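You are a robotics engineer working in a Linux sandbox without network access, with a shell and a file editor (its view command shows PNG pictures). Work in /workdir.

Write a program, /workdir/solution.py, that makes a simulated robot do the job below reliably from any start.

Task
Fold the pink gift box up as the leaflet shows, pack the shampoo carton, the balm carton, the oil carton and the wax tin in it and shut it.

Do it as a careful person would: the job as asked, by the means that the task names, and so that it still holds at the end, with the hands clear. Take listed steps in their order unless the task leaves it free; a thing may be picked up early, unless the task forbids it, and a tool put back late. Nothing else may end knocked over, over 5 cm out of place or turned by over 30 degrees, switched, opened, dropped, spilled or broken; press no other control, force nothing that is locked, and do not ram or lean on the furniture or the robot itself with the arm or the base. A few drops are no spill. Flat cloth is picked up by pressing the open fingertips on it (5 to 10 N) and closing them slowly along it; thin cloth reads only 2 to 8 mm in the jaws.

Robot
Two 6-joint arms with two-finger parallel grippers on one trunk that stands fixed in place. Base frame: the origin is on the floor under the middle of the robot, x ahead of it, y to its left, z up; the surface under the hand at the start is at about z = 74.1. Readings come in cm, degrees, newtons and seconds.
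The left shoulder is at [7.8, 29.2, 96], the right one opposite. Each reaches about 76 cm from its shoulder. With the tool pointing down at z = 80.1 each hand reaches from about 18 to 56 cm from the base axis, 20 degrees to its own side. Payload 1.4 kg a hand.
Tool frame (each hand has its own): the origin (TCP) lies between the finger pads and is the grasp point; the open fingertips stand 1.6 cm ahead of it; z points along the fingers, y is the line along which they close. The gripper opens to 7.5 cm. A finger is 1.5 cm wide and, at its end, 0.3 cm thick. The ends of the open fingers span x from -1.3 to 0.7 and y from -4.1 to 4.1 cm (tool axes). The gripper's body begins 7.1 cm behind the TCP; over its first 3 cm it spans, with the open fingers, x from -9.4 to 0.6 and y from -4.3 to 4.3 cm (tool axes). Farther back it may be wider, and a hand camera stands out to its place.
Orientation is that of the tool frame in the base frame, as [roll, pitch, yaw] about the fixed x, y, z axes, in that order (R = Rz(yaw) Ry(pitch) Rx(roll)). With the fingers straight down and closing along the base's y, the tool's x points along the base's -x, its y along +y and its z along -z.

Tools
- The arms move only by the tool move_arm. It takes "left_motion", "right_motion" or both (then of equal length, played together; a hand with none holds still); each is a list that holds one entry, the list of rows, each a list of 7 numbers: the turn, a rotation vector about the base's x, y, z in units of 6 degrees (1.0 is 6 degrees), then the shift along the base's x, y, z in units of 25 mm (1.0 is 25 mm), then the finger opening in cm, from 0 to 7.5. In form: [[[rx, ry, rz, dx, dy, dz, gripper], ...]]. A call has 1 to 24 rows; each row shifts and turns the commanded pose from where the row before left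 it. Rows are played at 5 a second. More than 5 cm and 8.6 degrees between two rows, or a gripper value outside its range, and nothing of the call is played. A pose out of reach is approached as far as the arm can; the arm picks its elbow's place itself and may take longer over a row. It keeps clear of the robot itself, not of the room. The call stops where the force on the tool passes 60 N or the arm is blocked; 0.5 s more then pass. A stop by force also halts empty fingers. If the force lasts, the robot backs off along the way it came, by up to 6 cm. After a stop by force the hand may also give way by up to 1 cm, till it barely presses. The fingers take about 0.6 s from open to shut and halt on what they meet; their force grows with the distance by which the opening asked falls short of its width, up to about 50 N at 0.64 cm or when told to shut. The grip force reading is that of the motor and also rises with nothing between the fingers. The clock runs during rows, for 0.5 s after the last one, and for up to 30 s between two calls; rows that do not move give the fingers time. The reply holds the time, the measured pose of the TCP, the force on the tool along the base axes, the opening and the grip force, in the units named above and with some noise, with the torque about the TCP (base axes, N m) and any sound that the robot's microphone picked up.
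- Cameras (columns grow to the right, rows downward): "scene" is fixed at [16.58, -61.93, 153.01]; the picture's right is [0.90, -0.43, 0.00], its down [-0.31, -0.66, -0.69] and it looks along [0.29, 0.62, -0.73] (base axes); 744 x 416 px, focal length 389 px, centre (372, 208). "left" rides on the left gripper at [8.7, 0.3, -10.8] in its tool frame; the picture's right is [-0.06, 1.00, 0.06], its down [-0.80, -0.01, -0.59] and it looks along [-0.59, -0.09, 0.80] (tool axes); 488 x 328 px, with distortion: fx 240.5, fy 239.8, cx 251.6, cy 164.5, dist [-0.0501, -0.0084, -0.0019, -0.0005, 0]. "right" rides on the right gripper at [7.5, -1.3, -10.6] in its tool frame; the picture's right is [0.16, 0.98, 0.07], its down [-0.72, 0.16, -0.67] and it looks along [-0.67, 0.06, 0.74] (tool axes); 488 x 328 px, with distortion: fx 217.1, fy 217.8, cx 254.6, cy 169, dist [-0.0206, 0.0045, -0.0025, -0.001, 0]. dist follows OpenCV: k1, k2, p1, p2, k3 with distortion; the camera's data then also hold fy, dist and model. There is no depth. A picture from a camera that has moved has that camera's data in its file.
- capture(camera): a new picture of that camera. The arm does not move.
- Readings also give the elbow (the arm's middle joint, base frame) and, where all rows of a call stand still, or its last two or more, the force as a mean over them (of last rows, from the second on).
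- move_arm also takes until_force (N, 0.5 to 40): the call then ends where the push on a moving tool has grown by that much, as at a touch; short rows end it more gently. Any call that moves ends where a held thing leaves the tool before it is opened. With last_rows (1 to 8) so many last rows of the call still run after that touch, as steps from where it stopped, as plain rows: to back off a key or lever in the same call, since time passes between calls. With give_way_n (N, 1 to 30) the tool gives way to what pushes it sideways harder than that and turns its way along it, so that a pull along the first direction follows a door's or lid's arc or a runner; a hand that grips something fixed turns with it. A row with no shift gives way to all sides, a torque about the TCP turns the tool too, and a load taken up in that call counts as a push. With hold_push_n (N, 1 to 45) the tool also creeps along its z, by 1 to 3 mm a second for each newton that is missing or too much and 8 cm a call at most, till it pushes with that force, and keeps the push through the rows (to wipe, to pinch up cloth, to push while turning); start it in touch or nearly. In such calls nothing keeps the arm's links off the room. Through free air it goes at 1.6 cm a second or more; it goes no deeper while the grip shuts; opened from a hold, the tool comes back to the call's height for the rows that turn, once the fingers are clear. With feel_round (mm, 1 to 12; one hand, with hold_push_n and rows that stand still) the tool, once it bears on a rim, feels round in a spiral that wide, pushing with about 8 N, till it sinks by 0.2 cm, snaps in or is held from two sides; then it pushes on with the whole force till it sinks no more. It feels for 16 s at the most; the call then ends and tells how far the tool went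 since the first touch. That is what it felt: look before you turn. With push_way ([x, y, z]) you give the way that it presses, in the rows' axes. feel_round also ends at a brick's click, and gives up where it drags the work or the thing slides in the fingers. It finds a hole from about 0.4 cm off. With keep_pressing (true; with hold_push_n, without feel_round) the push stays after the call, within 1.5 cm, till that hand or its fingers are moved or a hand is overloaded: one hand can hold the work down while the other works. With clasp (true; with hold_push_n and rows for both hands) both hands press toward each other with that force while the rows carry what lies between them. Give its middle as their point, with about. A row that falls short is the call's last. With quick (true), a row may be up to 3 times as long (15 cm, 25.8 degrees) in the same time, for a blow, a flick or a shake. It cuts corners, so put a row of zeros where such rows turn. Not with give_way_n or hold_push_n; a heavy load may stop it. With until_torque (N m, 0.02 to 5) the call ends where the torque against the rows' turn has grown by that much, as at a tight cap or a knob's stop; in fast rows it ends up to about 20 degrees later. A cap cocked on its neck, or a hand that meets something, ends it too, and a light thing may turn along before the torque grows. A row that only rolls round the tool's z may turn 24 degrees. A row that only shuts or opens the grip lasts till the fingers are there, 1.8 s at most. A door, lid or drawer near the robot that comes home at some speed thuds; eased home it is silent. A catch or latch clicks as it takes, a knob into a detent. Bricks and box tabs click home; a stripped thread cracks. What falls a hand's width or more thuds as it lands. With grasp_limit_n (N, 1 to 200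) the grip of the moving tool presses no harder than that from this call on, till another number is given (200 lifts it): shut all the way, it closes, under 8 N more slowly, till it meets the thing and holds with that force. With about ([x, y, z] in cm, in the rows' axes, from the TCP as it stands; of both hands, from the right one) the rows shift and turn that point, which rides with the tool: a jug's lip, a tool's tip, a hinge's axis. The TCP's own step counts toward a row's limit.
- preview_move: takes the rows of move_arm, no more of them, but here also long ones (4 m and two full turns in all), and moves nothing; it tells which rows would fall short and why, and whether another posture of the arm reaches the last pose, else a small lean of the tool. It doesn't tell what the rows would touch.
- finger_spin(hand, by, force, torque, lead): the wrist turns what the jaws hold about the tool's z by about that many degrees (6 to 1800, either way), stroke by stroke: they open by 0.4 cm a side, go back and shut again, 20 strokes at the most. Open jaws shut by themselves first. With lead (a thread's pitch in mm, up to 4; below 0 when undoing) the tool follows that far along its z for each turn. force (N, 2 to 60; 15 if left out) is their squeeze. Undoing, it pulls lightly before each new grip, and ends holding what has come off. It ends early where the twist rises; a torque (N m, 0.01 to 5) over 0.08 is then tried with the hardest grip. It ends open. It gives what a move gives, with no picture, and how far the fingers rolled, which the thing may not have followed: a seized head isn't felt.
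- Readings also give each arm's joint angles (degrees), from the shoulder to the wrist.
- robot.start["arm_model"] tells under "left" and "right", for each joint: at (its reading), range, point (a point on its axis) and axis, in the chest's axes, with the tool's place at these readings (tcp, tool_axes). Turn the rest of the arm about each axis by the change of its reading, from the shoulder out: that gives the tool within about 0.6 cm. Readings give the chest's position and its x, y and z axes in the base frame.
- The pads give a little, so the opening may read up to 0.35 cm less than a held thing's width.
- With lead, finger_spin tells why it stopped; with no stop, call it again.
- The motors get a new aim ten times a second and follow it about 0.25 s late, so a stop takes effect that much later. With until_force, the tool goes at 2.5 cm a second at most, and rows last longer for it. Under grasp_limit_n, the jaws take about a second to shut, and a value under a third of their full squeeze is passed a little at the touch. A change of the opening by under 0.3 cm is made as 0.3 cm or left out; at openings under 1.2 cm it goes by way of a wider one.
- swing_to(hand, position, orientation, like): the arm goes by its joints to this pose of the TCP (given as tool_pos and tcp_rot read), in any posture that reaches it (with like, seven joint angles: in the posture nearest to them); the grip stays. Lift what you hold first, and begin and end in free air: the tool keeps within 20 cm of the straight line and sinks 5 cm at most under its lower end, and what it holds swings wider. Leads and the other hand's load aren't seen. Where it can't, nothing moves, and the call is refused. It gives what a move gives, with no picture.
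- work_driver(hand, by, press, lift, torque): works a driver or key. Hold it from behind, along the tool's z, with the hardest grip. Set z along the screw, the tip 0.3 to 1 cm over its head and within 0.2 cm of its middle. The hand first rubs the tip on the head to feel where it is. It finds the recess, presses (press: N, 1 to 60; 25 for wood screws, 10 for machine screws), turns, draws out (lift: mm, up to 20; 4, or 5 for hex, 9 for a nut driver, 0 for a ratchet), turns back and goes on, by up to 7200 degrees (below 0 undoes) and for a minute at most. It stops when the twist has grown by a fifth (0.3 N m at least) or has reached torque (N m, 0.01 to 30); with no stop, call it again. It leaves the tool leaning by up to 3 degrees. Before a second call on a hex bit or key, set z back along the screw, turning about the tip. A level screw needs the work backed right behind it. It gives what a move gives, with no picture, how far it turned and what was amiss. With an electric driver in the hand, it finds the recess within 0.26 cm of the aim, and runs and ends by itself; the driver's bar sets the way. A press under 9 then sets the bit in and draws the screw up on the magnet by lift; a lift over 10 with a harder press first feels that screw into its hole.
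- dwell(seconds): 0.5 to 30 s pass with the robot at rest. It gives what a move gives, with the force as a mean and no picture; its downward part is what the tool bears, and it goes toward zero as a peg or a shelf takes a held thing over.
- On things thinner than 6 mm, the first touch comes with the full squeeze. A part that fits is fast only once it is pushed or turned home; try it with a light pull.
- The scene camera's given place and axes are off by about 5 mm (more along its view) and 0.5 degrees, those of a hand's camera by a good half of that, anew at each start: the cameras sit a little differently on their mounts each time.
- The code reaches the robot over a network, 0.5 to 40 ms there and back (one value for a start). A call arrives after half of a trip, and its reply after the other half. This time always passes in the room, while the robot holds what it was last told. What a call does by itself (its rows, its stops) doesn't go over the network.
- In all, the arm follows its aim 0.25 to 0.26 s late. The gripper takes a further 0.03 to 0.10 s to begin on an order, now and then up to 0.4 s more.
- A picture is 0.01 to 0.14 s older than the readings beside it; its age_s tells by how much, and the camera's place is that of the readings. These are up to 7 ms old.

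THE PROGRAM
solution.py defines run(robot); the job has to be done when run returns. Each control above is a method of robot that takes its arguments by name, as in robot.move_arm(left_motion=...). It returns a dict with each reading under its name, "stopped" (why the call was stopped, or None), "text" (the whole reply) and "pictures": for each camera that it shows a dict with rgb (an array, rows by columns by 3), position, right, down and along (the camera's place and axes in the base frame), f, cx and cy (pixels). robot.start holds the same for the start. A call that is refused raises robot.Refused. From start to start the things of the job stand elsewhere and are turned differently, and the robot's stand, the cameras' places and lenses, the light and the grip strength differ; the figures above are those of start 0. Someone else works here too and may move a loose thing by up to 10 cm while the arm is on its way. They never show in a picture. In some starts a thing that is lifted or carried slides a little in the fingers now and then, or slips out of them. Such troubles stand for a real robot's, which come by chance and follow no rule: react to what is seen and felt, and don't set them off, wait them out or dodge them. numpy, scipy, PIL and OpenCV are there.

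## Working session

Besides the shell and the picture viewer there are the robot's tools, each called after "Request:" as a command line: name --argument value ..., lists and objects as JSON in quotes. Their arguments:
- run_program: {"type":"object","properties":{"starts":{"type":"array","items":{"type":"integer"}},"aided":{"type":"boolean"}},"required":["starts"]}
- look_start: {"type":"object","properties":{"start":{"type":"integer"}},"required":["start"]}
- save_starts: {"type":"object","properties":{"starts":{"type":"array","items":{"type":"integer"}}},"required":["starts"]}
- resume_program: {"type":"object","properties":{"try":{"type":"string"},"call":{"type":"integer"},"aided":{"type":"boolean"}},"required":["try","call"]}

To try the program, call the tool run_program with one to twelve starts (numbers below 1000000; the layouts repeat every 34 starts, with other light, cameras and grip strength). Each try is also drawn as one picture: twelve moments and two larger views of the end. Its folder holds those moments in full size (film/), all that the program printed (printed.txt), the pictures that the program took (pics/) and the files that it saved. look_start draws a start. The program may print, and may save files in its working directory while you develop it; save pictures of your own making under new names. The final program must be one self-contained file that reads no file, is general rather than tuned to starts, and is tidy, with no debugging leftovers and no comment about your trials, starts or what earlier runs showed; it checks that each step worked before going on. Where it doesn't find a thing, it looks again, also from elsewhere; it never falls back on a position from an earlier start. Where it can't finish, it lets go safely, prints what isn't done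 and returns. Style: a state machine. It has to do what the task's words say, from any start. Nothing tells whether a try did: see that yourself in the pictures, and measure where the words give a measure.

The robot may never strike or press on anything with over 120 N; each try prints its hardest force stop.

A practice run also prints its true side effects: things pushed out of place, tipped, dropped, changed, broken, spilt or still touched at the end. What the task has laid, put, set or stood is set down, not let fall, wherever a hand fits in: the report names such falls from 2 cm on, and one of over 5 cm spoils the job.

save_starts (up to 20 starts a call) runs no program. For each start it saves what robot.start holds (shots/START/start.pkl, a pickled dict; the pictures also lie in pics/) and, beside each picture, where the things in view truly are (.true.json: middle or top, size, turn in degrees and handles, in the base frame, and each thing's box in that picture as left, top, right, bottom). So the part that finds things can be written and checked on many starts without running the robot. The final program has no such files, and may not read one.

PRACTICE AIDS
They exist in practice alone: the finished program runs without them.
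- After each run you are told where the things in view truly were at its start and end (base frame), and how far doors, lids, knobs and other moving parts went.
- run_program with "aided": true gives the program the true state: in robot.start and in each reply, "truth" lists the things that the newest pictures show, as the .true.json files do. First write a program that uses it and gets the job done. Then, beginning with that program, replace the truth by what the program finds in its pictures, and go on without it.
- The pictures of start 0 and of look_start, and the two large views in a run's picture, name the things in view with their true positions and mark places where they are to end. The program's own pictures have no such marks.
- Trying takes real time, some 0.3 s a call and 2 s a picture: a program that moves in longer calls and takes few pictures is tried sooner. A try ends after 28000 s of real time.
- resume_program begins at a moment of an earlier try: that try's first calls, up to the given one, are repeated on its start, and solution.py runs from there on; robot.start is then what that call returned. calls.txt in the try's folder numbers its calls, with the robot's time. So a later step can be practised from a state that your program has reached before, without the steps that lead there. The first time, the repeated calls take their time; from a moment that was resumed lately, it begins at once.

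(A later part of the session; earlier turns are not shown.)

```bash
cd /workdir && wc src/*.py && cat src/h_job.py
```

```text
   194    989   6532 src/a_geom.py
   120    684   5125 src/b_blank.py
   164   1177   8713 src/c_view.py
   295   1854  15494 src/d_world.py
    81    472   3713 src/e_goods.py
   412   2518  21751 src/e_rig.py
   223   1292  11867 src/f_pack.py
   667   4414  37756 src/g_fold.py
   402   1956  19908 src/h_job.py
    57    251   2056 src/i_run.py
  2615  15607 132915 total


# ---------------------------------------------------------------- the job

FRONT_RANGES = {"front": (0, 96), "rim&inner": (0, 92)}
LID_RANGES = {"back": (0, 92), "lid": (0, 96)}
BACK_EARS = ("back ear+", "back ear-")
AJAR = 73   # from this angle of the lid on, its flap is in the box
TUCKS = (("flap", 110, 50, 45), ("wing+", 178, 89, 83), ("wing-", 178, 89, 83))   # bent over to, to stay at, at least


def ears_of(side):
    return "front ear" + side[-1], "back ear" + side[-1]


class Job(Folder):
    """The steps of the job. Each looks what is left to do, does it and checks it, or raises a Setback."""

    unsure = frozenset()   # the creases on which work was broken off

    def survey(self):
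        """Finds the blank, the table's edge and the goods, and measures the arms' errors against the blank."""
        world = self.world
        views = [self.picture(camera) for camera in CAMERAS]
        if world.find_box(views, np.arange(-180, 180, 4)) < 0.45 or world.observe(views, {}) < 0.6:
            self.park()
            raise Setback("the blank is not in view")
        for hand, (turn, height) in itertools.product(HANDS, ((-40, 13), (20, 9), (-90, 9))):
            place = (np.clip(world.x[0] - 7, 33, 38), 9 * SIDE[hand], world.x[2] + height)
            self.alone(hand, Step(tool_at(rot(EZ, turn * SIDE[hand]) @ DOWN, place), 3.0))
            views.append(self.picture(hand))
            world.sight_fingers(views[-1], self.arms[hand].width)
            world.observe(views[-1:], {})
        self.park()
        world.find_table(views + self.look())
        self.seek_goods(KINDS, views)

    def crease(self, stance, top, goal, least):
        """Works a flap over in pinches, each up to the top angle, till it stays at the goal or gains no more."""
        world, name, place = self.world, stance.crease, self.world.x[:2].copy()
        if name in self.unsure:
            self.doubts = {name: (0, 102)}
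            self.gauge(stance)
        self.unsure |= {name}
        for _ in range(14):
            before = world.angle(name)
            self.doubts = {name: (0, 36 if before < 7 else min(goal + 36, 102))}
            if name in SIDES and before > 50:
                self.doubts = {name: (32, 96), "&".join(ears_of(name)): (-52, 0)}
            if before >= goal:
                break
            if norm(world.x[:2] - place) > 3.5:
                raise Setback("the box has crept away")
            if before < 7:
                self.crack(stance, flap_length(name), 2.7)
                self.gauge(stance)
                self.count_slip(world.angle(name) < 4)
            else:
                self.ratchet(stance, flap_length(name), top)
                self.gauge(stance)
            if least < world.angle(name) < before + 1.5:
                break
        if world.angle(name) < least:
            raise Setback(f"the {name.strip('+-')} does not stay up")
        self.unsure -= {name}

    def fold_sides(self):
        """Folds up the sides, first the one that the hands can best get at."""
        for _ in range(4):
            names = [name for name in SIDES if name in self.unsure
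                     or self.world.angle(name) < 78 and max(map(self.world.angle, ears_of(name))) < 35]
            if not names:
                return
            stance, = self.arrange(lambda: max((self.best(self.flap_options(name, (0, -3, 3, -6, 6))) for name in names),
                                               key=lambda plan: plan[0]), 7, -2)
            self.alone(stance.hand, stance.step(flap_length(stance.crease) - 7, 0, 0, WIDE, INNER))
            self.look_again()
            self.crease(stance, 172, 86, 78)
            self.lift(stance.hand)
        if min(map(self.world.angle, SIDES)) < 74:
            raise Setback("a side does not stay up")

    def fold_ears(self):
        for name in ears_of("side+") + ears_of("side-"):
            self.doubts = {name: (-60, 102)}
            for _ in range(4):
                if self.world.angle(name) >= 84:
                    break
                stance, hold = self.ear_stance(name)
                self.take_hold(hold, stance.hand, stance.poke(-42), 17)
                if self.world.angle(name) < 35:
                    self.poke_ear(stance)
                    self.lift(stance.hand)
                    self.inspect()
                if self.world.angle(name) > 15:
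                    self.turn_ear(stance, 178)
                    self.lift(stance.hand)
                self.release(hold)
                self.inspect()
            if self.world.angle(name) < 78:
                raise Setback("an ear does not stay in")

    def fold_front(self):
        world, self.doubts = self.world, FRONT_RANGES
        if not self.tabs_clicked() and world.angle("front") < 80:
            if world.angle("front") + self.front_roll() < 18:
                stance, = self.arrange(lambda: self.best(self.flap_options("rim", (0, -1.5, 1.5), 5.07, False)))
                self.alone(stance.hand, stance.step(-2, 0, 0, WIDE, INNER))
                self.crack(stance, 5.07, 3.4)
                self.gauge(stance)
                self.count_slip(world.angle("front") + self.front_roll() < 4)
                self.lift(stance.hand)
            stance, hold = self.front_stance()
            outside = stance.scoop(11, 0).raised(11)
            self.take_hold(hold, stance.hand, stance.step(2, 11, 0, 3), 26)
            self.gauge(stance, outside)
            if self.front_roll() < 42 or world.angle("front") < 8:
                self.scoop_front(stance)
                self.curl_front(stance)
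                self.gauge(stance, outside)
            if self.front_roll() < 38 or world.angle("front") < 6:
                raise Setback("the front wall did not come up")
            self.roll_front(stance)
            self.seat_front(stance)
            self.lift(stance.hand)
            self.release(hold)
            self.inspect()
        for x, most in ((0, 22), (-4, 26), (4, 30)):
            if not self.tabs_clicked() and world.angle("front") >= 80:
                self.press_tabs(x, most)
        if not self.tabs_clicked():
            raise Setback("the tabs have not clicked home")
        self.doubts = {}
        for name, angle in {"front": 89.5, "rim": 80, "inner": 99}.items():
            world.expect(name, angle)
        for name in (*SIDES, "front ear+", "front ear-"):
            world.expect(name, 89.3)

    def raise_back(self):
        world = self.world
        if world.angle("flap") < 18 or "flap" in self.unsure:
            stance, = self.arrange(lambda: self.best(self.flap_options("flap", (0, -3, 3), whole=False)))
            self.alone(stance.hand, stance.step(-3, 0, 0, WIDE, INNER))
            self.crease(stance, 55, 18, 18)
            self.lift(stance.hand)

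        def plan():
            raised = panel_blocks(world.poses(changes={"back": 90, "lid": 22}))
            return self.choose(self.lid_options(23.6, 0), self.holds([(x, y) for x in (0, -3, 3) for y in (-3, -1.5)], raised[5:7], grip=3.0))

        stance, hold = self.arrange(plan, 7, -7.5)
        arm, self.doubts = self.arms[stance.hand], LID_RANGES
        self.take_hold(hold, stance.hand, stance.heave(26.6, 0), 14)
        self.raise_lid(stance, "flap", 32)
        stood = world.angle("back") > 70
        arm.go(stance.heave(8.8, 76), stance.heave(14, 56), stance.heave(22, 40), stance.heave(28, 25))
        self.inspect()
        self.lift(stance.hand)
        self.release(hold)
        self.inspect()
        if not stood:
            raise Setback("the back wall did not come up")

    def fold_tucks(self):
        """The wings must stand by themselves to pass the sides. The flap is to keep its spring, which holds the lid."""
        world = self.world

        def holds():
            return self.rim_holds((0, -4, 4), 12) if world.packed else self.holds([(x, y) for x in (0, -3, 3) for y in (-3, 0)])

        for name, top, goal, least in TUCKS:
            if world.packed and self.lid_angle() < AJAR:
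                self.doubts = {name: (0, 130)}
                self.overlook()
            if world.packed and world.angle("lid") > 30:   # such a lid can't be pressed flat again
                continue
            if world.angle(name) < least or name in self.unsure:
                stance, hold = self.arrange(lambda: self.choose(self.flap_options(name, (0, -2, 2)), holds()))
                self.take_hold(hold, stance.hand, self.on_lid(stance, world.angle("back")), 12)
                self.bear_down(stance)
                self.crease(stance, top, goal, least)
                world.expect("back", 25, 5)
                self.lift(stance.hand)
                self.release(hold)
                self.doubts = LID_RANGES
                self.inspect()

    def unpacked(self):
        return [name for name in KINDS if name not in self.world.packed]

    def pack(self):
        world = self.world
        for name in self.unpacked():
            for _ in range(3):
                self.seek_goods([name])
                if name not in world.goods:
                    raise Setback(f"the {name} is not in view")
                good = world.goods[name]
                if self.best(self.grasps(good, 1.6))[0] > -4:
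                    break
                self.draw_near(good)
            else:
                raise Setback(f"the {name} can't be taken")

            def plan():
                pairs = itertools.product(self.grasps(world.goods.get(name, good), 1.6), self.grasps(self.slot(good)[0], 0))
                return max(((self.comfort(a[0]) + self.comfort(b[0] + 1) - a[1], a[4], b[4]) for a, b in pairs
                            if (a[4].hand, a[4].lean) == (b[4].hand, b[4].lean) and b[0] > 0.1),
                           key=lambda pair: pair[0], default=(-np.inf, None, None))

            take, put = self.arrange(plan, 8)
            self.pick(world.goods.get(name, good), take)
            self.stow(put)
        if self.lid_angle() < 0:
            self.make_way()

    def take_stock(self):
        """Looks how the back ears stand, and whether the goods still lie where they were put."""
        world, self.doubts = self.world, dict.fromkeys(BACK_EARS, (54, 98))
        views = sorted(self.overlook(), key=lambda view: view.T[2, 3])
        for name, good in list(world.packed.items()):
            sights = [self.sight(view, good.moved(world.box())) for view in views]
            seen = [sight.moved(inv(world.box())) for sight in sights if sight]
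            if not seen:
                del world.packed[name]
            elif min(norm(sight.place() - good.place()) for sight in seen[:2]) > 0.6:
                world.packed[name] = seen[0]
        if self.unpacked():
            raise Setback(f"the {self.unpacked()[0]} is not in its place")

    def make_way(self):
        """Pushes goods out of the way of the wings and the flap, and the back ears out of the way of the back wall."""
        world = self.world
        self.take_stock()
        for _, name, wall in itertools.product(range(2), KINDS, ("front", *SIDES)):
            good = world.packed[name].moved(inv(crease_frame(wall)))
            out, along, _ = max(good.corners(), key=lambda corner: corner[0])
            if out > (-1.65 if wall == "front" else -1.25):
                self.spread(wall, (along + good.place()[1]) / 2)
                self.take_stock()
        for _ in range(3):
            name = min(BACK_EARS, key=world.angle)
            if world.angle(name) <= 83:
                self.tuck_ear(name)
                self.take_stock()

    def lid_angle(self):
        return self.world.angle("back") + self.world.angle("lid") - 90

    def shut(self):
        """One hand stops the box at its front while the other brings the lid down; then the first tucks the flap in."""
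        world, self.doubts = self.world, LID_RANGES

        def plan(along):   # the hands face each other, or they would turn the box
            fronts = self.rank([(cost + 0.3 * abs(along), s.hand, [
                s.stop(0.6, 0.2), s.stop(4, 10), s.step(-1.5, 7, -40, 0.2, INNER), s.flush(0, 12)], s)
                for cost, s in self.stances("front", [-along], (-12, 4, 20, 35))], self.loose(), self.standing("back"))
            return self.choose(self.lid_options(20, 90, [along]), fronts)

        back, front = self.arrange(lambda: max(map(plan, (0, -2, 2)), key=lambda pair: pair[0]), 13.5, -7.5)
        self.travel(**{back.hand: self.over(back.heave(26, 0)), front.hand: front.stop(4, 8)})
        self.look_again()
        if self.lid_angle() < AJAR:
            self.swing_lid(back, front)
            self.tuck_flap(back, front)
        flush = self.press_flush(self.arms[back.hand], front.as_aimed(self.arms[front.hand]))
        if not flush or not self.is_shut():
            raise Setback("the lid does not stay shut")

    def swing_lid(self, back, front):
        """Stands the back wall up and brings the lid over the box, which the other hand keeps from sliding."""
        pusher, tucker = self.arms[back.hand], self.arms[front.hand]
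        tucker.settle(front.stop(1.5, 1))
        tucker.go(front.stop(0.6, 0.6), front.stop(0.6, 0.2, 6))
        if self.lid_angle() < 20:
            self.raise_lid(back, "lid", 28.16)
            if self.world.angle("back") < 70:
                raise Setback("the back wall did not come up")
            pusher.go(back.heave(8.8, 80), back.heave(8.8, 56), back.heave(12.2, 56), speed=0.8)
            pusher.go(*[back.heave(12.2, angle, 1.5) for angle in (75, 92, 105)], speed=0.5)
        else:
            self.travel(**{back.hand: self.over(back.lower(30))})
            pusher.go(back.lower(30))
        pusher.go(*[back.lower(angle, 2.2) for angle in (40, 48, 56, 66)], speed=0.5)
        for name in BACK_EARS:
            self.world.expect(name, 91)
        tucker.relax()
        tucker.glide(front.stop(3.5, 2), front.stop(4, 9))

    def is_shut(self):
        return self.lid_angle() > 84

    def set_ajar(self, back, aim):
        """Lowers the lid till its flap hangs just over the rim, and tells at what angle the hand aims for that."""
        pusher = self.arms[back.hand]
        for _ in range(4):
            self.world.loosen_box(0.6, 2)
            self.look_again(doubts={"back": (88, 88), "lid": (30, 85)})
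            if abs(self.lid_angle() - 66) < 3:
                break
            aim += np.clip(0.9 * (66 - self.lid_angle()), -8, 8)
            pusher.go(back.as_aimed(pusher).lower(aim, 2.2), speed=0.4)
        if abs(self.lid_angle() - 66) > 7:
            raise Setback("the lid does not come down")
        return aim

    def bend_flap(self, back, front, aim, lower):
        """One hand braces the lid's hinge while the other bends the flap in. Tells the lid's angle and the two forces."""
        world, pusher, tucker = self.world, self.arms[back.hand], self.arms[front.hand]
        tucker.settle(front.tuck(self.lid_angle(), world.angle("flap") - 10).raised(1.2))
        self.look([front.hand])
        lid, push, spare, lag = self.lid_angle() + lower, 1.0, 2.5, 0.0
        tucker.settle(front.tuck(lid, world.angle("flap") - 15))
        for bends in ((*np.linspace(world.angle("flap"), 104, 5)[1:], 104), (104, 104)):
            back, front = back.as_aimed(pusher), front.as_aimed(tucker)
            for flap in bends:
                step = front.tuck(lid, flap, push)
                tucker.go(step.raised(-lag)._replace(force=step.force), speed=0.4)
                lag = np.clip(lag + 0.7 * tucker.miss(step)[2], 0, 1)
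                push = np.clip(push + 3 * tucker.miss(step) @ front.frame()[:3, 0] + (flap < 100), 1, 11)
                spare = np.clip(spare - 3 * pusher.miss(back.lower(aim)) @ back.frame()[:3, 0], 2, 8)
                pusher.go(back.lower(aim, 0.7, max(push - spare, 0)))
            world.loosen_box(0.4, 1)
            world.expect("lid", world.angle("lid"), 4)
            self.look_again(doubts={"flap": (40, 120)})
        return lid, push, max(push - spare, 0)

    def tuck_flap(self, back, front):
        """Bends the flap in, anew from another place on it if the finger slid off, and draws it down into the box."""
        world, pusher, tucker = self.world, self.arms[back.hand], self.arms[front.hand]
        aim, rest = 66, world.angle("flap")
        for lower in (1.5, 3, 0):
            aim = self.set_ajar(back, aim)
            lag = pusher.miss(back.lower(aim))[2]
            lid, push, brace = self.bend_flap(back, front, aim, lower)
            back, front = back.as_aimed(pusher), front.as_aimed(tucker)
            if world.angle("flap") >= 85:
                break
            tucker.go(front.tuck(lid, 90, push / 2), speed=0.4)
            pusher.go(back.lower(aim, 2.2), speed=0.4)
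            tucker.glide(front.tuck(lid, 80), front.tuck(lid, rest - 25), front.stop(4, 9), speed=0.6)
            world.expect("flap", rest, 4)
        else:
            raise Setback("the flap does not bend in")
        down = 2.2
        for angle in np.linspace(lid, 78, 4)[1:]:
            tucker.go(front.tuck(angle, 107, push, 1), speed=0.4)
            for down in np.arange(down, 9, 1.5):   # a lid that stayed behind would take the flap off the finger
                pusher.go(back.lower(aim + angle - lid, down, brace * (angle < 78)), speed=0.3)
                if pusher.miss(back.lower(aim + angle - lid))[2] < lag + 0.15:
                    break
        if tucker.miss(front.tuck(78, 107))[2] > 0.9:   # the flap's edge stands on the rim
            tucker.go(front.tuck(72, 118, push + 1), front.tuck(78, 112, push + 1, 1), speed=0.3)
        tucker.go(front.tuck(75, 92), front.tuck(74, 50), speed=0.4)
        pusher.go(back.lower(max(aim, 66) + 19, max(down, 4)), speed=0.3)

    def press_flush(self, pusher, front):
        """Presses the lid home with one finger, till the other one bears on the rim; tells whether it got there."""
        world, tucker = self.world, self.arms[front.hand]
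        tucker.glide(front.stop(1.5, 11), front.flush(5.5))
        world.loosen_box(0.6, 2)
        world.expect("flap", 90)
        self.look(doubts={"lid": (70, 92)})
        if self.lid_angle() < 83:
            self.look(doubts={"flap": (30, 110)})
            if world.angle("flap") < 72:
                raise Setback("the flap has sprung out")
        tucker.settle(front.flush(1.5 + LID * cos(self.lid_angle())))
        tucker.go(front.flush(1), front.flush(0, 10), speed=0.4, rest=1)
        flush = tucker.miss(front.flush(0))[2] < 0.9
        pusher.relax()
        pusher.glide(*[pusher.here()._replace(grip=WIDE).raised(rise) for rise in (0.4, 5)], speed=0.5)
        tucker.relax()
        self.lift(front.hand)
        world.loosen_box(0.6, 2)
        self.inspect()
        return flush

    def clear_up(self):
        self.park()
        self.look(doubts=LID_RANGES)

    def recover(self):
        """Lets go gently, clears the hands, and looks how things stand."""
        self.chosen, self.failed = [], self.failed + self.chosen
        for arm in self.arms.values():
            arm.relax()
        for arm in self.arms.values():
            if arm.carried and arm.width > arm.carried.size[1] - 0.9:
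                self.set_down(arm)
            arm.carried = None
            arm.go(arm.here()._replace(grip=min(arm.width + 3.5, WIDE)), speed=0.5, grasp_limit_n=200)
        for hand in sorted(HANDS, key=lambda hand: -self.arms[hand].place()[2, 3]):
            self.lift(hand)
        self.park()
        self.world.loosen_box(1.5, 4)
        self.look(doubts=LID_RANGES if self.world.angle("back") > 3 else self.doubts)
        if self.doubts:
            views = self.overlook()
            for side in SIDES if self.world.match < 0.7 and not self.tabs_clicked() else ():
                self.world.update(views, {side: (0, 96)})
        self.seek_goods(self.unpacked())
```

```bash
cd /workdir && cat src/e_rig.py
```

```text
# ---------------------------------------------------------------- moving

class Setback(Exception):
    """A step went wrong and may be tried again."""


class Step(namedtuple("Step", "T grip force point", defaults=((0, 0, 0), pad()))):
    """A true tool pose and an opening, with the force that this point of the tool is to exert there."""

    def raised(self, height):
        return Step(pose(p=(0, 0, height)) @ self.T, self.grip, point=self.point)

    def load(self, hand, q, most=17):
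        """How far the soft joints are commanded beyond q to give that force: not so far (cm) that the arm counts as blocked."""
        if not np.any(self.force):
            return np.zeros(6)
        (axes, points), T = joint_axes(hand, q), fk(hand, q)
        load = (np.cross(apply(T, self.point) - points, self.force) * axes).sum(1) / 100 / STIFFNESS
        return load * min(most / norm((fk(hand, q + load) - T)[:3, 3]), 24.5 / abs(load).max(), 1)


class Arm:
    def __init__(self, robot, hand, world):
        self.robot, self.hand, self.world = robot, hand, world
        self.sag, self.way = np.zeros(6), np.zeros(6)
        self.take(robot.start)
        self.grip = float(np.clip(self.width, 0, WIDE))
        self.halt()
        self.mate, self.clicks = None, 0
        self.adrift = False   # whether the robot's command may differ from self.command
        self.carried = None   # the good in the jaws, in the tool's frame

    @staticmethod
    def pose_read(reply, hand):
        return pose(Rotation.from_euler("xyz", reply[hand + "_tcp_rot"], degrees=True).as_matrix(),
                    reply[hand + "_tool_pos"])

    def take(self, reply):
        self.read = ik(self.hand, self.pose_read(reply, self.hand))
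        self.angles = reply[self.hand + "_joint angles"]
        self.width = reply[self.hand + "_grip_width"]
        self.squeeze = reply[self.hand + "_gripper_force"]
        self.force = np.array(reply[self.hand + "_ft_force"], float)

    def bend(self):
        return GEAR_GIVE * (self.read - self.command)

    def error(self):
        return self.world.joint_error(self.hand, self.read)

    def joints(self):
        return self.read + self.bend() + self.error()

    def tool(self, q):
        return self.world.base(self.hand) @ fk(self.hand, q)

    def postures(self, *poses):
        back = inv(self.world.base(self.hand))
        return np.array([ik(self.hand, back @ T) for T in poses])

    def cover(self, q, grip):
        return apply(self.world.base(self.hand), ball_places(self.hand, q, grip))

    def place(self):
        return self.tool(self.joints())

    def aimed(self):
        return self.tool(self.aim + self.error())

    def balls(self):
        return self.cover(self.joints(), self.width)

    def here(self):
        return Step(self.place(), self.grip)

    def carry(self, good):
        """Notes how the good sits in the jaws, which centre it between them."""
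        good = good.moved(inv(self.place()))
        self.carried = good.moved(pose(p=-good.place()[1] * EY))

    def orders_to(self, step, speed):
        """Commanded joints and openings that lead straight to the step, at most speed cm apart."""
        start, load, grip = self.aimed(), self.load, self.grip
        turn = rotvec(step.T[:3, :3] @ start[:3, :3].T)
        shift = apply(step.T, step.point) - apply(start, step.point)
        goal, = self.postures(step.T)
        more = step.load(self.hand, goal) - load
        n = int(max(norm(shift) / speed, (norm(turn) + norm(more)) / min(3 + 2 * speed, 7),
                    abs(step.grip - grip) / (2 * speed), abs(goal - self.error() - self.aim)[2] / (2.5 + 3 * speed))) + 1
        orders = []
        for t in np.arange(1, n + 1) / n:
            R = cv2.Rodrigues(np.radians(t * turn))[0] @ start[:3, :3]
            q, = self.postures(tool_at(R, apply(start, step.point) + t * shift, step.point))
            aim = q - self.world.joint_error(self.hand, q)
            self.way = np.clip(self.way + (aim - self.aim) / 0.15, -1, 1)
            self.aim, self.load, self.grip = aim, load + t * more, grip + t * (step.grip - grip)
            command = aim + (1 + GEAR_GIVE) * self.load - self.sag + STICTION * self.way
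            orders.append((np.clip(command, JOINT_LOW - 1, JOINT_HIGH + 1), float(np.clip(self.grip, 0, WIDE))))
        return orders

    def play(self, orders, **options):
        """Plays as many orders as one call takes, and returns those that are left."""
        rows, played = [], [(self.command, self.grip)]
        while orders:
            (before, after), (command, grip) = fk(self.hand, [self.command, orders[0][0]]), orders[0]
            turn, shift = rotvec(after[:3, :3] @ before[:3, :3].T), after[:3, 3] - before[:3, 3]
            n = int(max(norm(turn) / 8.4, norm(shift) / 4.8)) + 1
            if len(rows) + n > 24:
                break
            rows += [[*(turn / 6 / n).tolist(), *(shift / 2.5 / n).tolist(), grip]] * n
            played += [(between, grip) for between in np.linspace(self.command, command, n + 1)[1:]]
            self.command, orders = command, orders[1:]
        reply = self.robot.move_arm(**{self.hand + "_motion": [rows]}, **options)
        self.take(reply)
        self.clicks += reply["text"].count("click")
        if reply["stopped"]:
            return self.after_stop(reply, played) + orders
        short = re.search(r"row (\d+): .*?short by ([\d.]+) cm and ([\d.]+) deg", reply["text"])
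        return self.after_shortfall(played, int(short[1]), float(short[2]), float(short[3])) + orders if short else orders

    def after_stop(self, reply, played):
        """The rows still to play, if the call ended only because the card left the jaws."""
        self.mate.take(reply)
        self.adrift = self.mate.adrift = True
        card_left = re.search(r"row (\d+).*left the tool", reply["text"])
        if card_left and not self.carried:
            self.command = self.read
            self.mate.resume()
            return played[int(card_left[1]):]
        self.halt()
        self.mate.halt()
        raise Setback(f"the {self.hand} arm was stopped")

    def after_shortfall(self, played, row, cm, degrees):
        """The rows still to play after one that fell short by a little, and so ended the call."""
        (before, _), (after, _) = played[row - 1:row + 1]
        length = norm(np.diff(fk(self.hand, [before, after])[:, :3, 3], axis=0)[0])
        self.command, self.adrift = after + (before - after) * min(cm / (length + 0.01), 1), True
        if cm > 1 or degrees > 6:
            self.aim, self.load = self.read, np.zeros(6)
            raise Setback(f"the {self.hand} arm fell short")
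        return played[row + 1:]

    def halt(self):
        """After a stop, an arm is commanded to about where it is."""
        self.command, self.aim, self.load = self.read, self.read, np.zeros(6)

    def resume(self):
        """Takes up the command that the other arm's stop has ended."""
        command, self.command = self.command, self.read
        self.play([(command, self.grip)])

    def realign(self):
        """Rows only add to the robot's command, which a stop leaves uncertain. A swing in free air sets it outright."""
        T = fk(self.hand, self.aim)
        with suppress(self.robot.Refused):
            self.take(self.robot.swing_to(hand=self.hand, position=T[:3, 3].tolist(), like=list(self.angles),
                                          orientation=Rotation.from_matrix(T[:3, :3]).as_euler("xyz", degrees=True).tolist()))
            self.command, self.sag, self.adrift = self.aim, np.zeros(6), False

    def go(self, *steps, speed=1.0, rest=0, **options):
        read, load = self.read, self.load
        orders = [order for step in steps for order in self.orders_to(step, speed)]
        orders += orders[-1:] * rest
        while orders:
            orders = self.play(orders, **options)
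        self.world.arm_moved(self.hand, max(abs(self.read - read) + 8 * abs(self.load - load)), self.load)

    def glide(self, *steps, speed=3.0, **options):
        """A move that ends in free air, and so shows how far the joints sag."""
        self.go(*steps, speed=speed, rest=1, **options)
        if self.adrift:
            self.realign()
        self.sag += np.clip(0.7 * (self.read - self.aim), -0.7, 0.7)

    def relax(self):
        """Stops pushing, where the hand is."""
        self.go(self.here(), speed=0.6)

    def nip(self):
        """Sets an opening a little under the present one; the gripper ignores an order that differs too little from the last."""
        self.grip = self.width - 0.3 if abs(self.width - 0.3 - self.grip) > 0.31 else self.grip - 0.31

    def miss(self, step):
        return apply(self.place(), step.point) - apply(step.T, step.point)

    def settle(self, step, speed=1.5):
        if joint_margin(self.postures(step.T)[0] - self.error()) < -12:
            raise Setback(f"the {self.hand} arm can't reach there")
        for _ in range(3):
            self.glide(step, speed=speed)
            if norm(self.miss(step)) < 0.15:
                break

    def follow(self, steps, push, most, stride=0.8):
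        """Pushes along closely spaced steps, as hard as it takes up to a limit; tells whether it got to the end."""
        places = np.array([apply(step.T, step.point) for step in steps])
        ways = np.gradient(places, axis=0)
        along = np.append(0, np.cumsum(norm(np.diff(places, axis=0))))
        done, stalls = 0.0, 0
        while done < along[-1] - 0.5 * stride and stalls < 3:
            i = min(np.searchsorted(along, done + stride), len(steps) - 1)
            self.go(steps[i]._replace(force=steps[i].force + push * unit(ways[i])), speed=0.5)
            got = along[np.argmin([norm(self.miss(step)) for step in steps])]
            push = np.clip(push + 2.5 * (along[i] - got), 0, most)
            stalls, done = stalls + (push == most and got < done + 0.1), got
        return stalls < 3


class Rig:
    """Both arms and the cameras, and the room they have."""

    def __init__(self, robot):
        self.robot = robot
        self.world = World({hand: inv(Arm.pose_read(robot.start, hand)) @ View(hand, robot.start["pictures"][hand]).T
                            for hand in HANDS})
        self.arms = {hand: Arm(robot, hand, self.world) for hand in HANDS}
        for hand in HANDS:
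            self.arms[hand].mate = self.arms[OTHER[hand]]
        self.gains = dict.fromkeys(CAMERAS, 1)
        self.doubts = {}   # the ranges of the creases that are being worked on
        self.chosen, self.failed = [], []   # the stances last chosen, and those that ended in a setback
        for camera in CAMERAS:
            view = self.view_of(camera, robot.start)
            self.gains[camera] = view.grey_gains(self.world.eye(view), self.world.x[2])

    def picture(self, camera):
        return self.view_of(camera, self.robot.capture(camera=camera))

    def view_of(self, camera, reply):
        view = View(camera, reply["pictures"][camera], self.gains[camera])
        if camera in HANDS:
            arm = self.arms[camera]
            view.read = arm.read = ik(camera, view.T @ inv(self.world.mounts[camera]))
            view.bend = arm.bend()
        eye = self.world.eye(view)
        for hand, arm in self.arms.items():
            view.hide_balls(eye, arm.balls(), RADII + (0.1 if hand == camera else 0.7))
            if camera == "scene":
                base, _, elbow = frames(hand, arm.joints())[:3, :3, 3]
                view.hide_balls(eye, np.vstack([np.linspace(base, elbow, 7), base - 6 * EZ]), [5] * 8)
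        return view

    def goods_about(self, but=None):
        world = self.world
        goods = [*world.goods.values(), *(good.moved(world.box()) for good in world.packed.values())]
        return [good for good in goods if good.name != but]

    def inspect(self, cameras=CAMERAS, earlier=()):
        """A look that finds out anew how the creases stand that are being worked on."""
        return self.look(cameras, self.doubts, earlier)

    def look(self, cameras=CAMERAS, doubts=None, earlier=()):
        """Updates the box from new pictures; doubts gives the range of each crease whose angle is not known."""
        views = [self.picture(camera) for camera in cameras]
        carried = [arm.carried.moved(arm.place()) for arm in self.arms.values() if arm.carried]
        masks = {view: view.free.copy() for view in (*earlier, *views)}
        for view, good in itertools.product(masks, self.goods_about() + carried):
            if good.name not in self.world.packed or self.world.angle("lid") < 45:
                view.hide(view.project(self.world.eye(view), good._replace(size=good.size + (1, 1, 0)).corners()))
        self.world.update(list(masks), doubts or {})
        for view, mask in masks.items():
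            view.free = mask
        return views

    def standing(self, but=None):
        """Blocks for the goods and for the panels that rise from the table, but for one and what it carries."""
        poses = {name: T for name, T in self.world.poses().items() if but not in lineage(name)}
        blocks = [block for block in panel_blocks(poses) if top_of(block) > self.world.x[2] + 1]
        return blocks + [good.block() for good in self.goods_about(but)]

    def loose(self):
        """Blocks for the loose goods, with a margin around them."""
        return [good._replace(size=good.size + (2, 2, 0)).block() for good in self.world.goods.values()]

    def inland(self, points):
        """How far behind the table's near edge these points lie."""
        return apply(inv(self.world.table), points)[..., 0]

    def off_leaflet(self, points):
        """How far these points are from the space behind the blank where the leaflet stands."""
        inland, aside, height = np.moveaxis(apply(inv(self.world.table), points) - self.world.x[2] * EZ, -1, 0)
        return np.maximum(self.world.depth + 0.25 * height - inland, abs(aside) - 26)

    def room(self, hand, steps, blocks=(), handled=(), beyond=0):
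        """The least room (cm) that these steps leave to the joints' ends and to all around; and the arm's balls.

        The fingers may touch the handled blocks, and the arm may go so far beyond the border of the leaflet's space.
        """
        arm = self.arms[hand]
        q = arm.postures(*[step.T for step in steps])
        room = joint_margin(q - arm.error()).min() / 3
        if room < -3:
            return room, None
        loads = np.array([step.load(hand, posture, 21) for step, posture in zip(steps, q)])
        grips, pressing = np.array([step.grip for step in steps]), abs(loads).max(1) > 3
        balls, sprung = arm.cover(q, grips), arm.cover(q + loads, grips)
        swept, height = np.concatenate([balls, sprung[pressing]]), balls[..., 2] - self.world.x[2]
        gaps = [room, joint_margin(q + loads - arm.error()) / 3, (21.5 - norm(sprung - balls)[:, 1]) / 2,
                (q[:, 2] - JOINT_LOW[2] - 12 * pressing) / 3,
                (swept[..., 0] - RADII - np.interp(swept[..., 2], (90, 100), (16, 14)))[:, BALLS[:, 0] == 6],
                (height - RADII)[:, ~BLADE], self.off_leaflet(balls) + beyond - RADII]
        gaps += [self.inland(apply(step.T, step.point)) - 1 for step in steps if step.force[2] < -10]
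        gaps += [block_distance(balls, *block) - RADII + 1 for block in blocks]
        gaps += [(block_distance(balls, *block) - RADII)[:, ~BLADE] + 1 for block in handled]
        return min(np.min(gap) for gap in gaps), swept

    @staticmethod
    def apart(balls, others):
        """The room between two arms, over any number of postures of each."""
        a, b = balls.reshape(-1, 3), others.reshape(-1, 3)
        return (cdist(a, b) - np.resize(RADII, len(a))[:, None] - np.resize(RADII, len(b))).min() - 3

    def rank(self, options, *around):
        """Options (cost, hand, steps, payload) as (room, cost, hand, balls, payload), the best first."""
        ranked = [(*self.room(hand, steps, *around), cost, hand, payload) for cost, hand, steps, payload in options]
        ranked = [(room, cost + 0.8 * self.failed.count(payload[1:]), hand, balls, payload)
                  for room, balls, cost, hand, payload in ranked if room > -1]
        return sorted(ranked, key=lambda option: option[1] - self.comfort(option[0]))

    @staticmethod
    def comfort(room):
        return -6 * np.exp(-room)

    def best(self, ranked):
        """The best of the ranked options, and how good it is."""
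        return (self.comfort(ranked[0][0]) - ranked[0][1], ranked[0][4]) if ranked else (-np.inf, None)

    def choose(self, works, holds):
        """The best pair of ranked options that go with each other, and how good it is."""
        best = (-np.inf, None, None)
        for room, cost, hand, balls, work in works:
            for room2, cost2, hand2, balls2, hold in holds:
                score = self.comfort(room) + self.comfort(room2) - cost - cost2
                if score <= best[0]:
                    break
                if hand2 != hand:
                    score += self.comfort(self.apart(balls, balls2) / 2)
                    best = max(best, (score, work, hold), key=lambda pair: pair[0])
        return best

    def over(self, step):
        """The step, lifted clear of all that stands on the table."""
        step = step.raised(max(self.world.x[2] + WALL + 2.8 - apply(step.T, pad())[2], 0))
        balls = BALLS[BALLS[:, 0] == 6]
        places = apply(step.T, balls[:, 1:4] + np.outer(balls[:, 5], EY) * step.grip / 2)
        places = np.vstack([places] + [arm.carried.moved(step.T).corners() for arm in self.arms.values() if arm.carried])
        lifts, radii = np.arange(0, 20.0), np.pad(balls[:, 4], (0, len(places) - len(balls)))
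        close = [(block_distance(places + lifts[:, None, None] * EZ, *block) - radii).min(1) < 2 for block in self.standing()]
        return step.raised(max(lifts[np.any(close, 0)], default=-1) + 1 if close else 0)

    def parked(self, hand):
        return Step(pose(DOWN, (32, 36 * SIDE[hand], self.world.x[2] + 19)), self.arms[hand].grip)

    def route(self, hand, start, goal):
        """Steps from one pose to another by the joints, never sinking below the lower end, and over all in between."""
        arm = self.arms[hand]
        a, b = arm.postures(start.T, goal.T)
        shares = np.linspace(0, 1, 3 * int(abs(b - a).max() / 12) + 4)
        steps = [Step(arm.tool(a + t * (b - a)), start.grip + t * (goal.grip - start.grip)) for t in shares]
        heights, clear = np.transpose([(apply(step.T, pad())[2], apply(self.over(step).T, pad())[2]) for step in steps])
        rises = np.maximum(maximum_filter1d(clear * (clear > heights + 0.3), 5), np.maximum(heights, min(heights[[0, -1]]))) - heights
        path = [step.raised(rise) for step, rise in zip(steps[::3], rises[::3])]
        return path[int(rises[0] < 0.5):] + [steps[-1]] * int(rises[-1] > 0.01)

    def travel(self, **goals):
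        """Brings the hands to these steps in free air, one at a time, by the shortest way with room."""
        blocks, best = self.standing(), (-np.inf, [])
        for parks in ((), ("left",), ("right",), HANDS, HANDS[::-1]):
            for order in itertools.permutations(goals) if set(parks) <= set(goals) else ():
                now, legs, room = {hand: arm.here() for hand, arm in self.arms.items()}, [], np.inf
                for hand, goal in [(hand, self.parked(hand)) for hand in parks] + [(hand, goals[hand]) for hand in order]:
                    steps, still, mate = self.route(hand, now[hand], goal), now[OTHER[hand]], self.arms[OTHER[hand]]
                    free, balls = self.room(hand, steps, blocks)
                    if balls is not None:
                        free = min(free, self.apart(balls, mate.cover(mate.postures(still.T)[0], still.grip)) / 2)
                    room, now[hand] = min(room, free), goal
                    legs.append((hand, steps))
                score = self.comfort(room) - 0.1 * sum(len(steps) for _, steps in legs)
                if score > best[0]:
                    best = (score, legs)
        for hand, steps in best[1]:
            if len(steps) > 1 or not np.allclose(steps[0].T, self.arms[hand].place(), atol=0.05, rtol=0.02):
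                self.arms[hand].adrift |= abs(self.arms[hand].sag).max() > 0.8
                self.arms[hand].glide(*steps, speed=4.0)

    def park(self):
        self.travel(**{hand: self.parked(hand) for hand in HANDS})

    def overlook(self):
        """Looks at the box with the hands at the chest, where they hide least of it, and from over its two ends."""
        (x, y, z), views = self.world.x[:3], []
        for place in ((27, 0, z + 22), (min(x, 38), y + 4, z + 17)):
            self.travel(**{hand: self.over(Step(pose(DOWN, place + 16 * SIDE[hand] * EY), 0.5)) for hand in HANDS})
            views += [self.picture(camera) for camera in CAMERAS]
        self.inspect((), views)
        return views

    def alone(self, hand, step):
        """Brings one hand over the step, with the other out of the way."""
        self.travel(**{OTHER[hand]: self.parked(OTHER[hand]), hand: self.over(step)})

    def lift(self, *hands):
        """Takes the hands straight up, leaning them back where the arm could not follow else."""
        for hand in hands:
            arm = self.arms[hand]
            here, axis = arm.here(), joint_axes(hand, arm.read)[0][1]
            ups = [self.over(here._replace(T=tool_at(rot(axis, -lean) @ here.T[:3, :3], apply(here.T, pad()))))
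                   for lean in (0, 10, 20, 35, -15)]
            arm.glide(max(ups, key=lambda up: min(joint_margin(arm.postures(up.T)[0] - arm.error()), 2)), speed=2.0)
```

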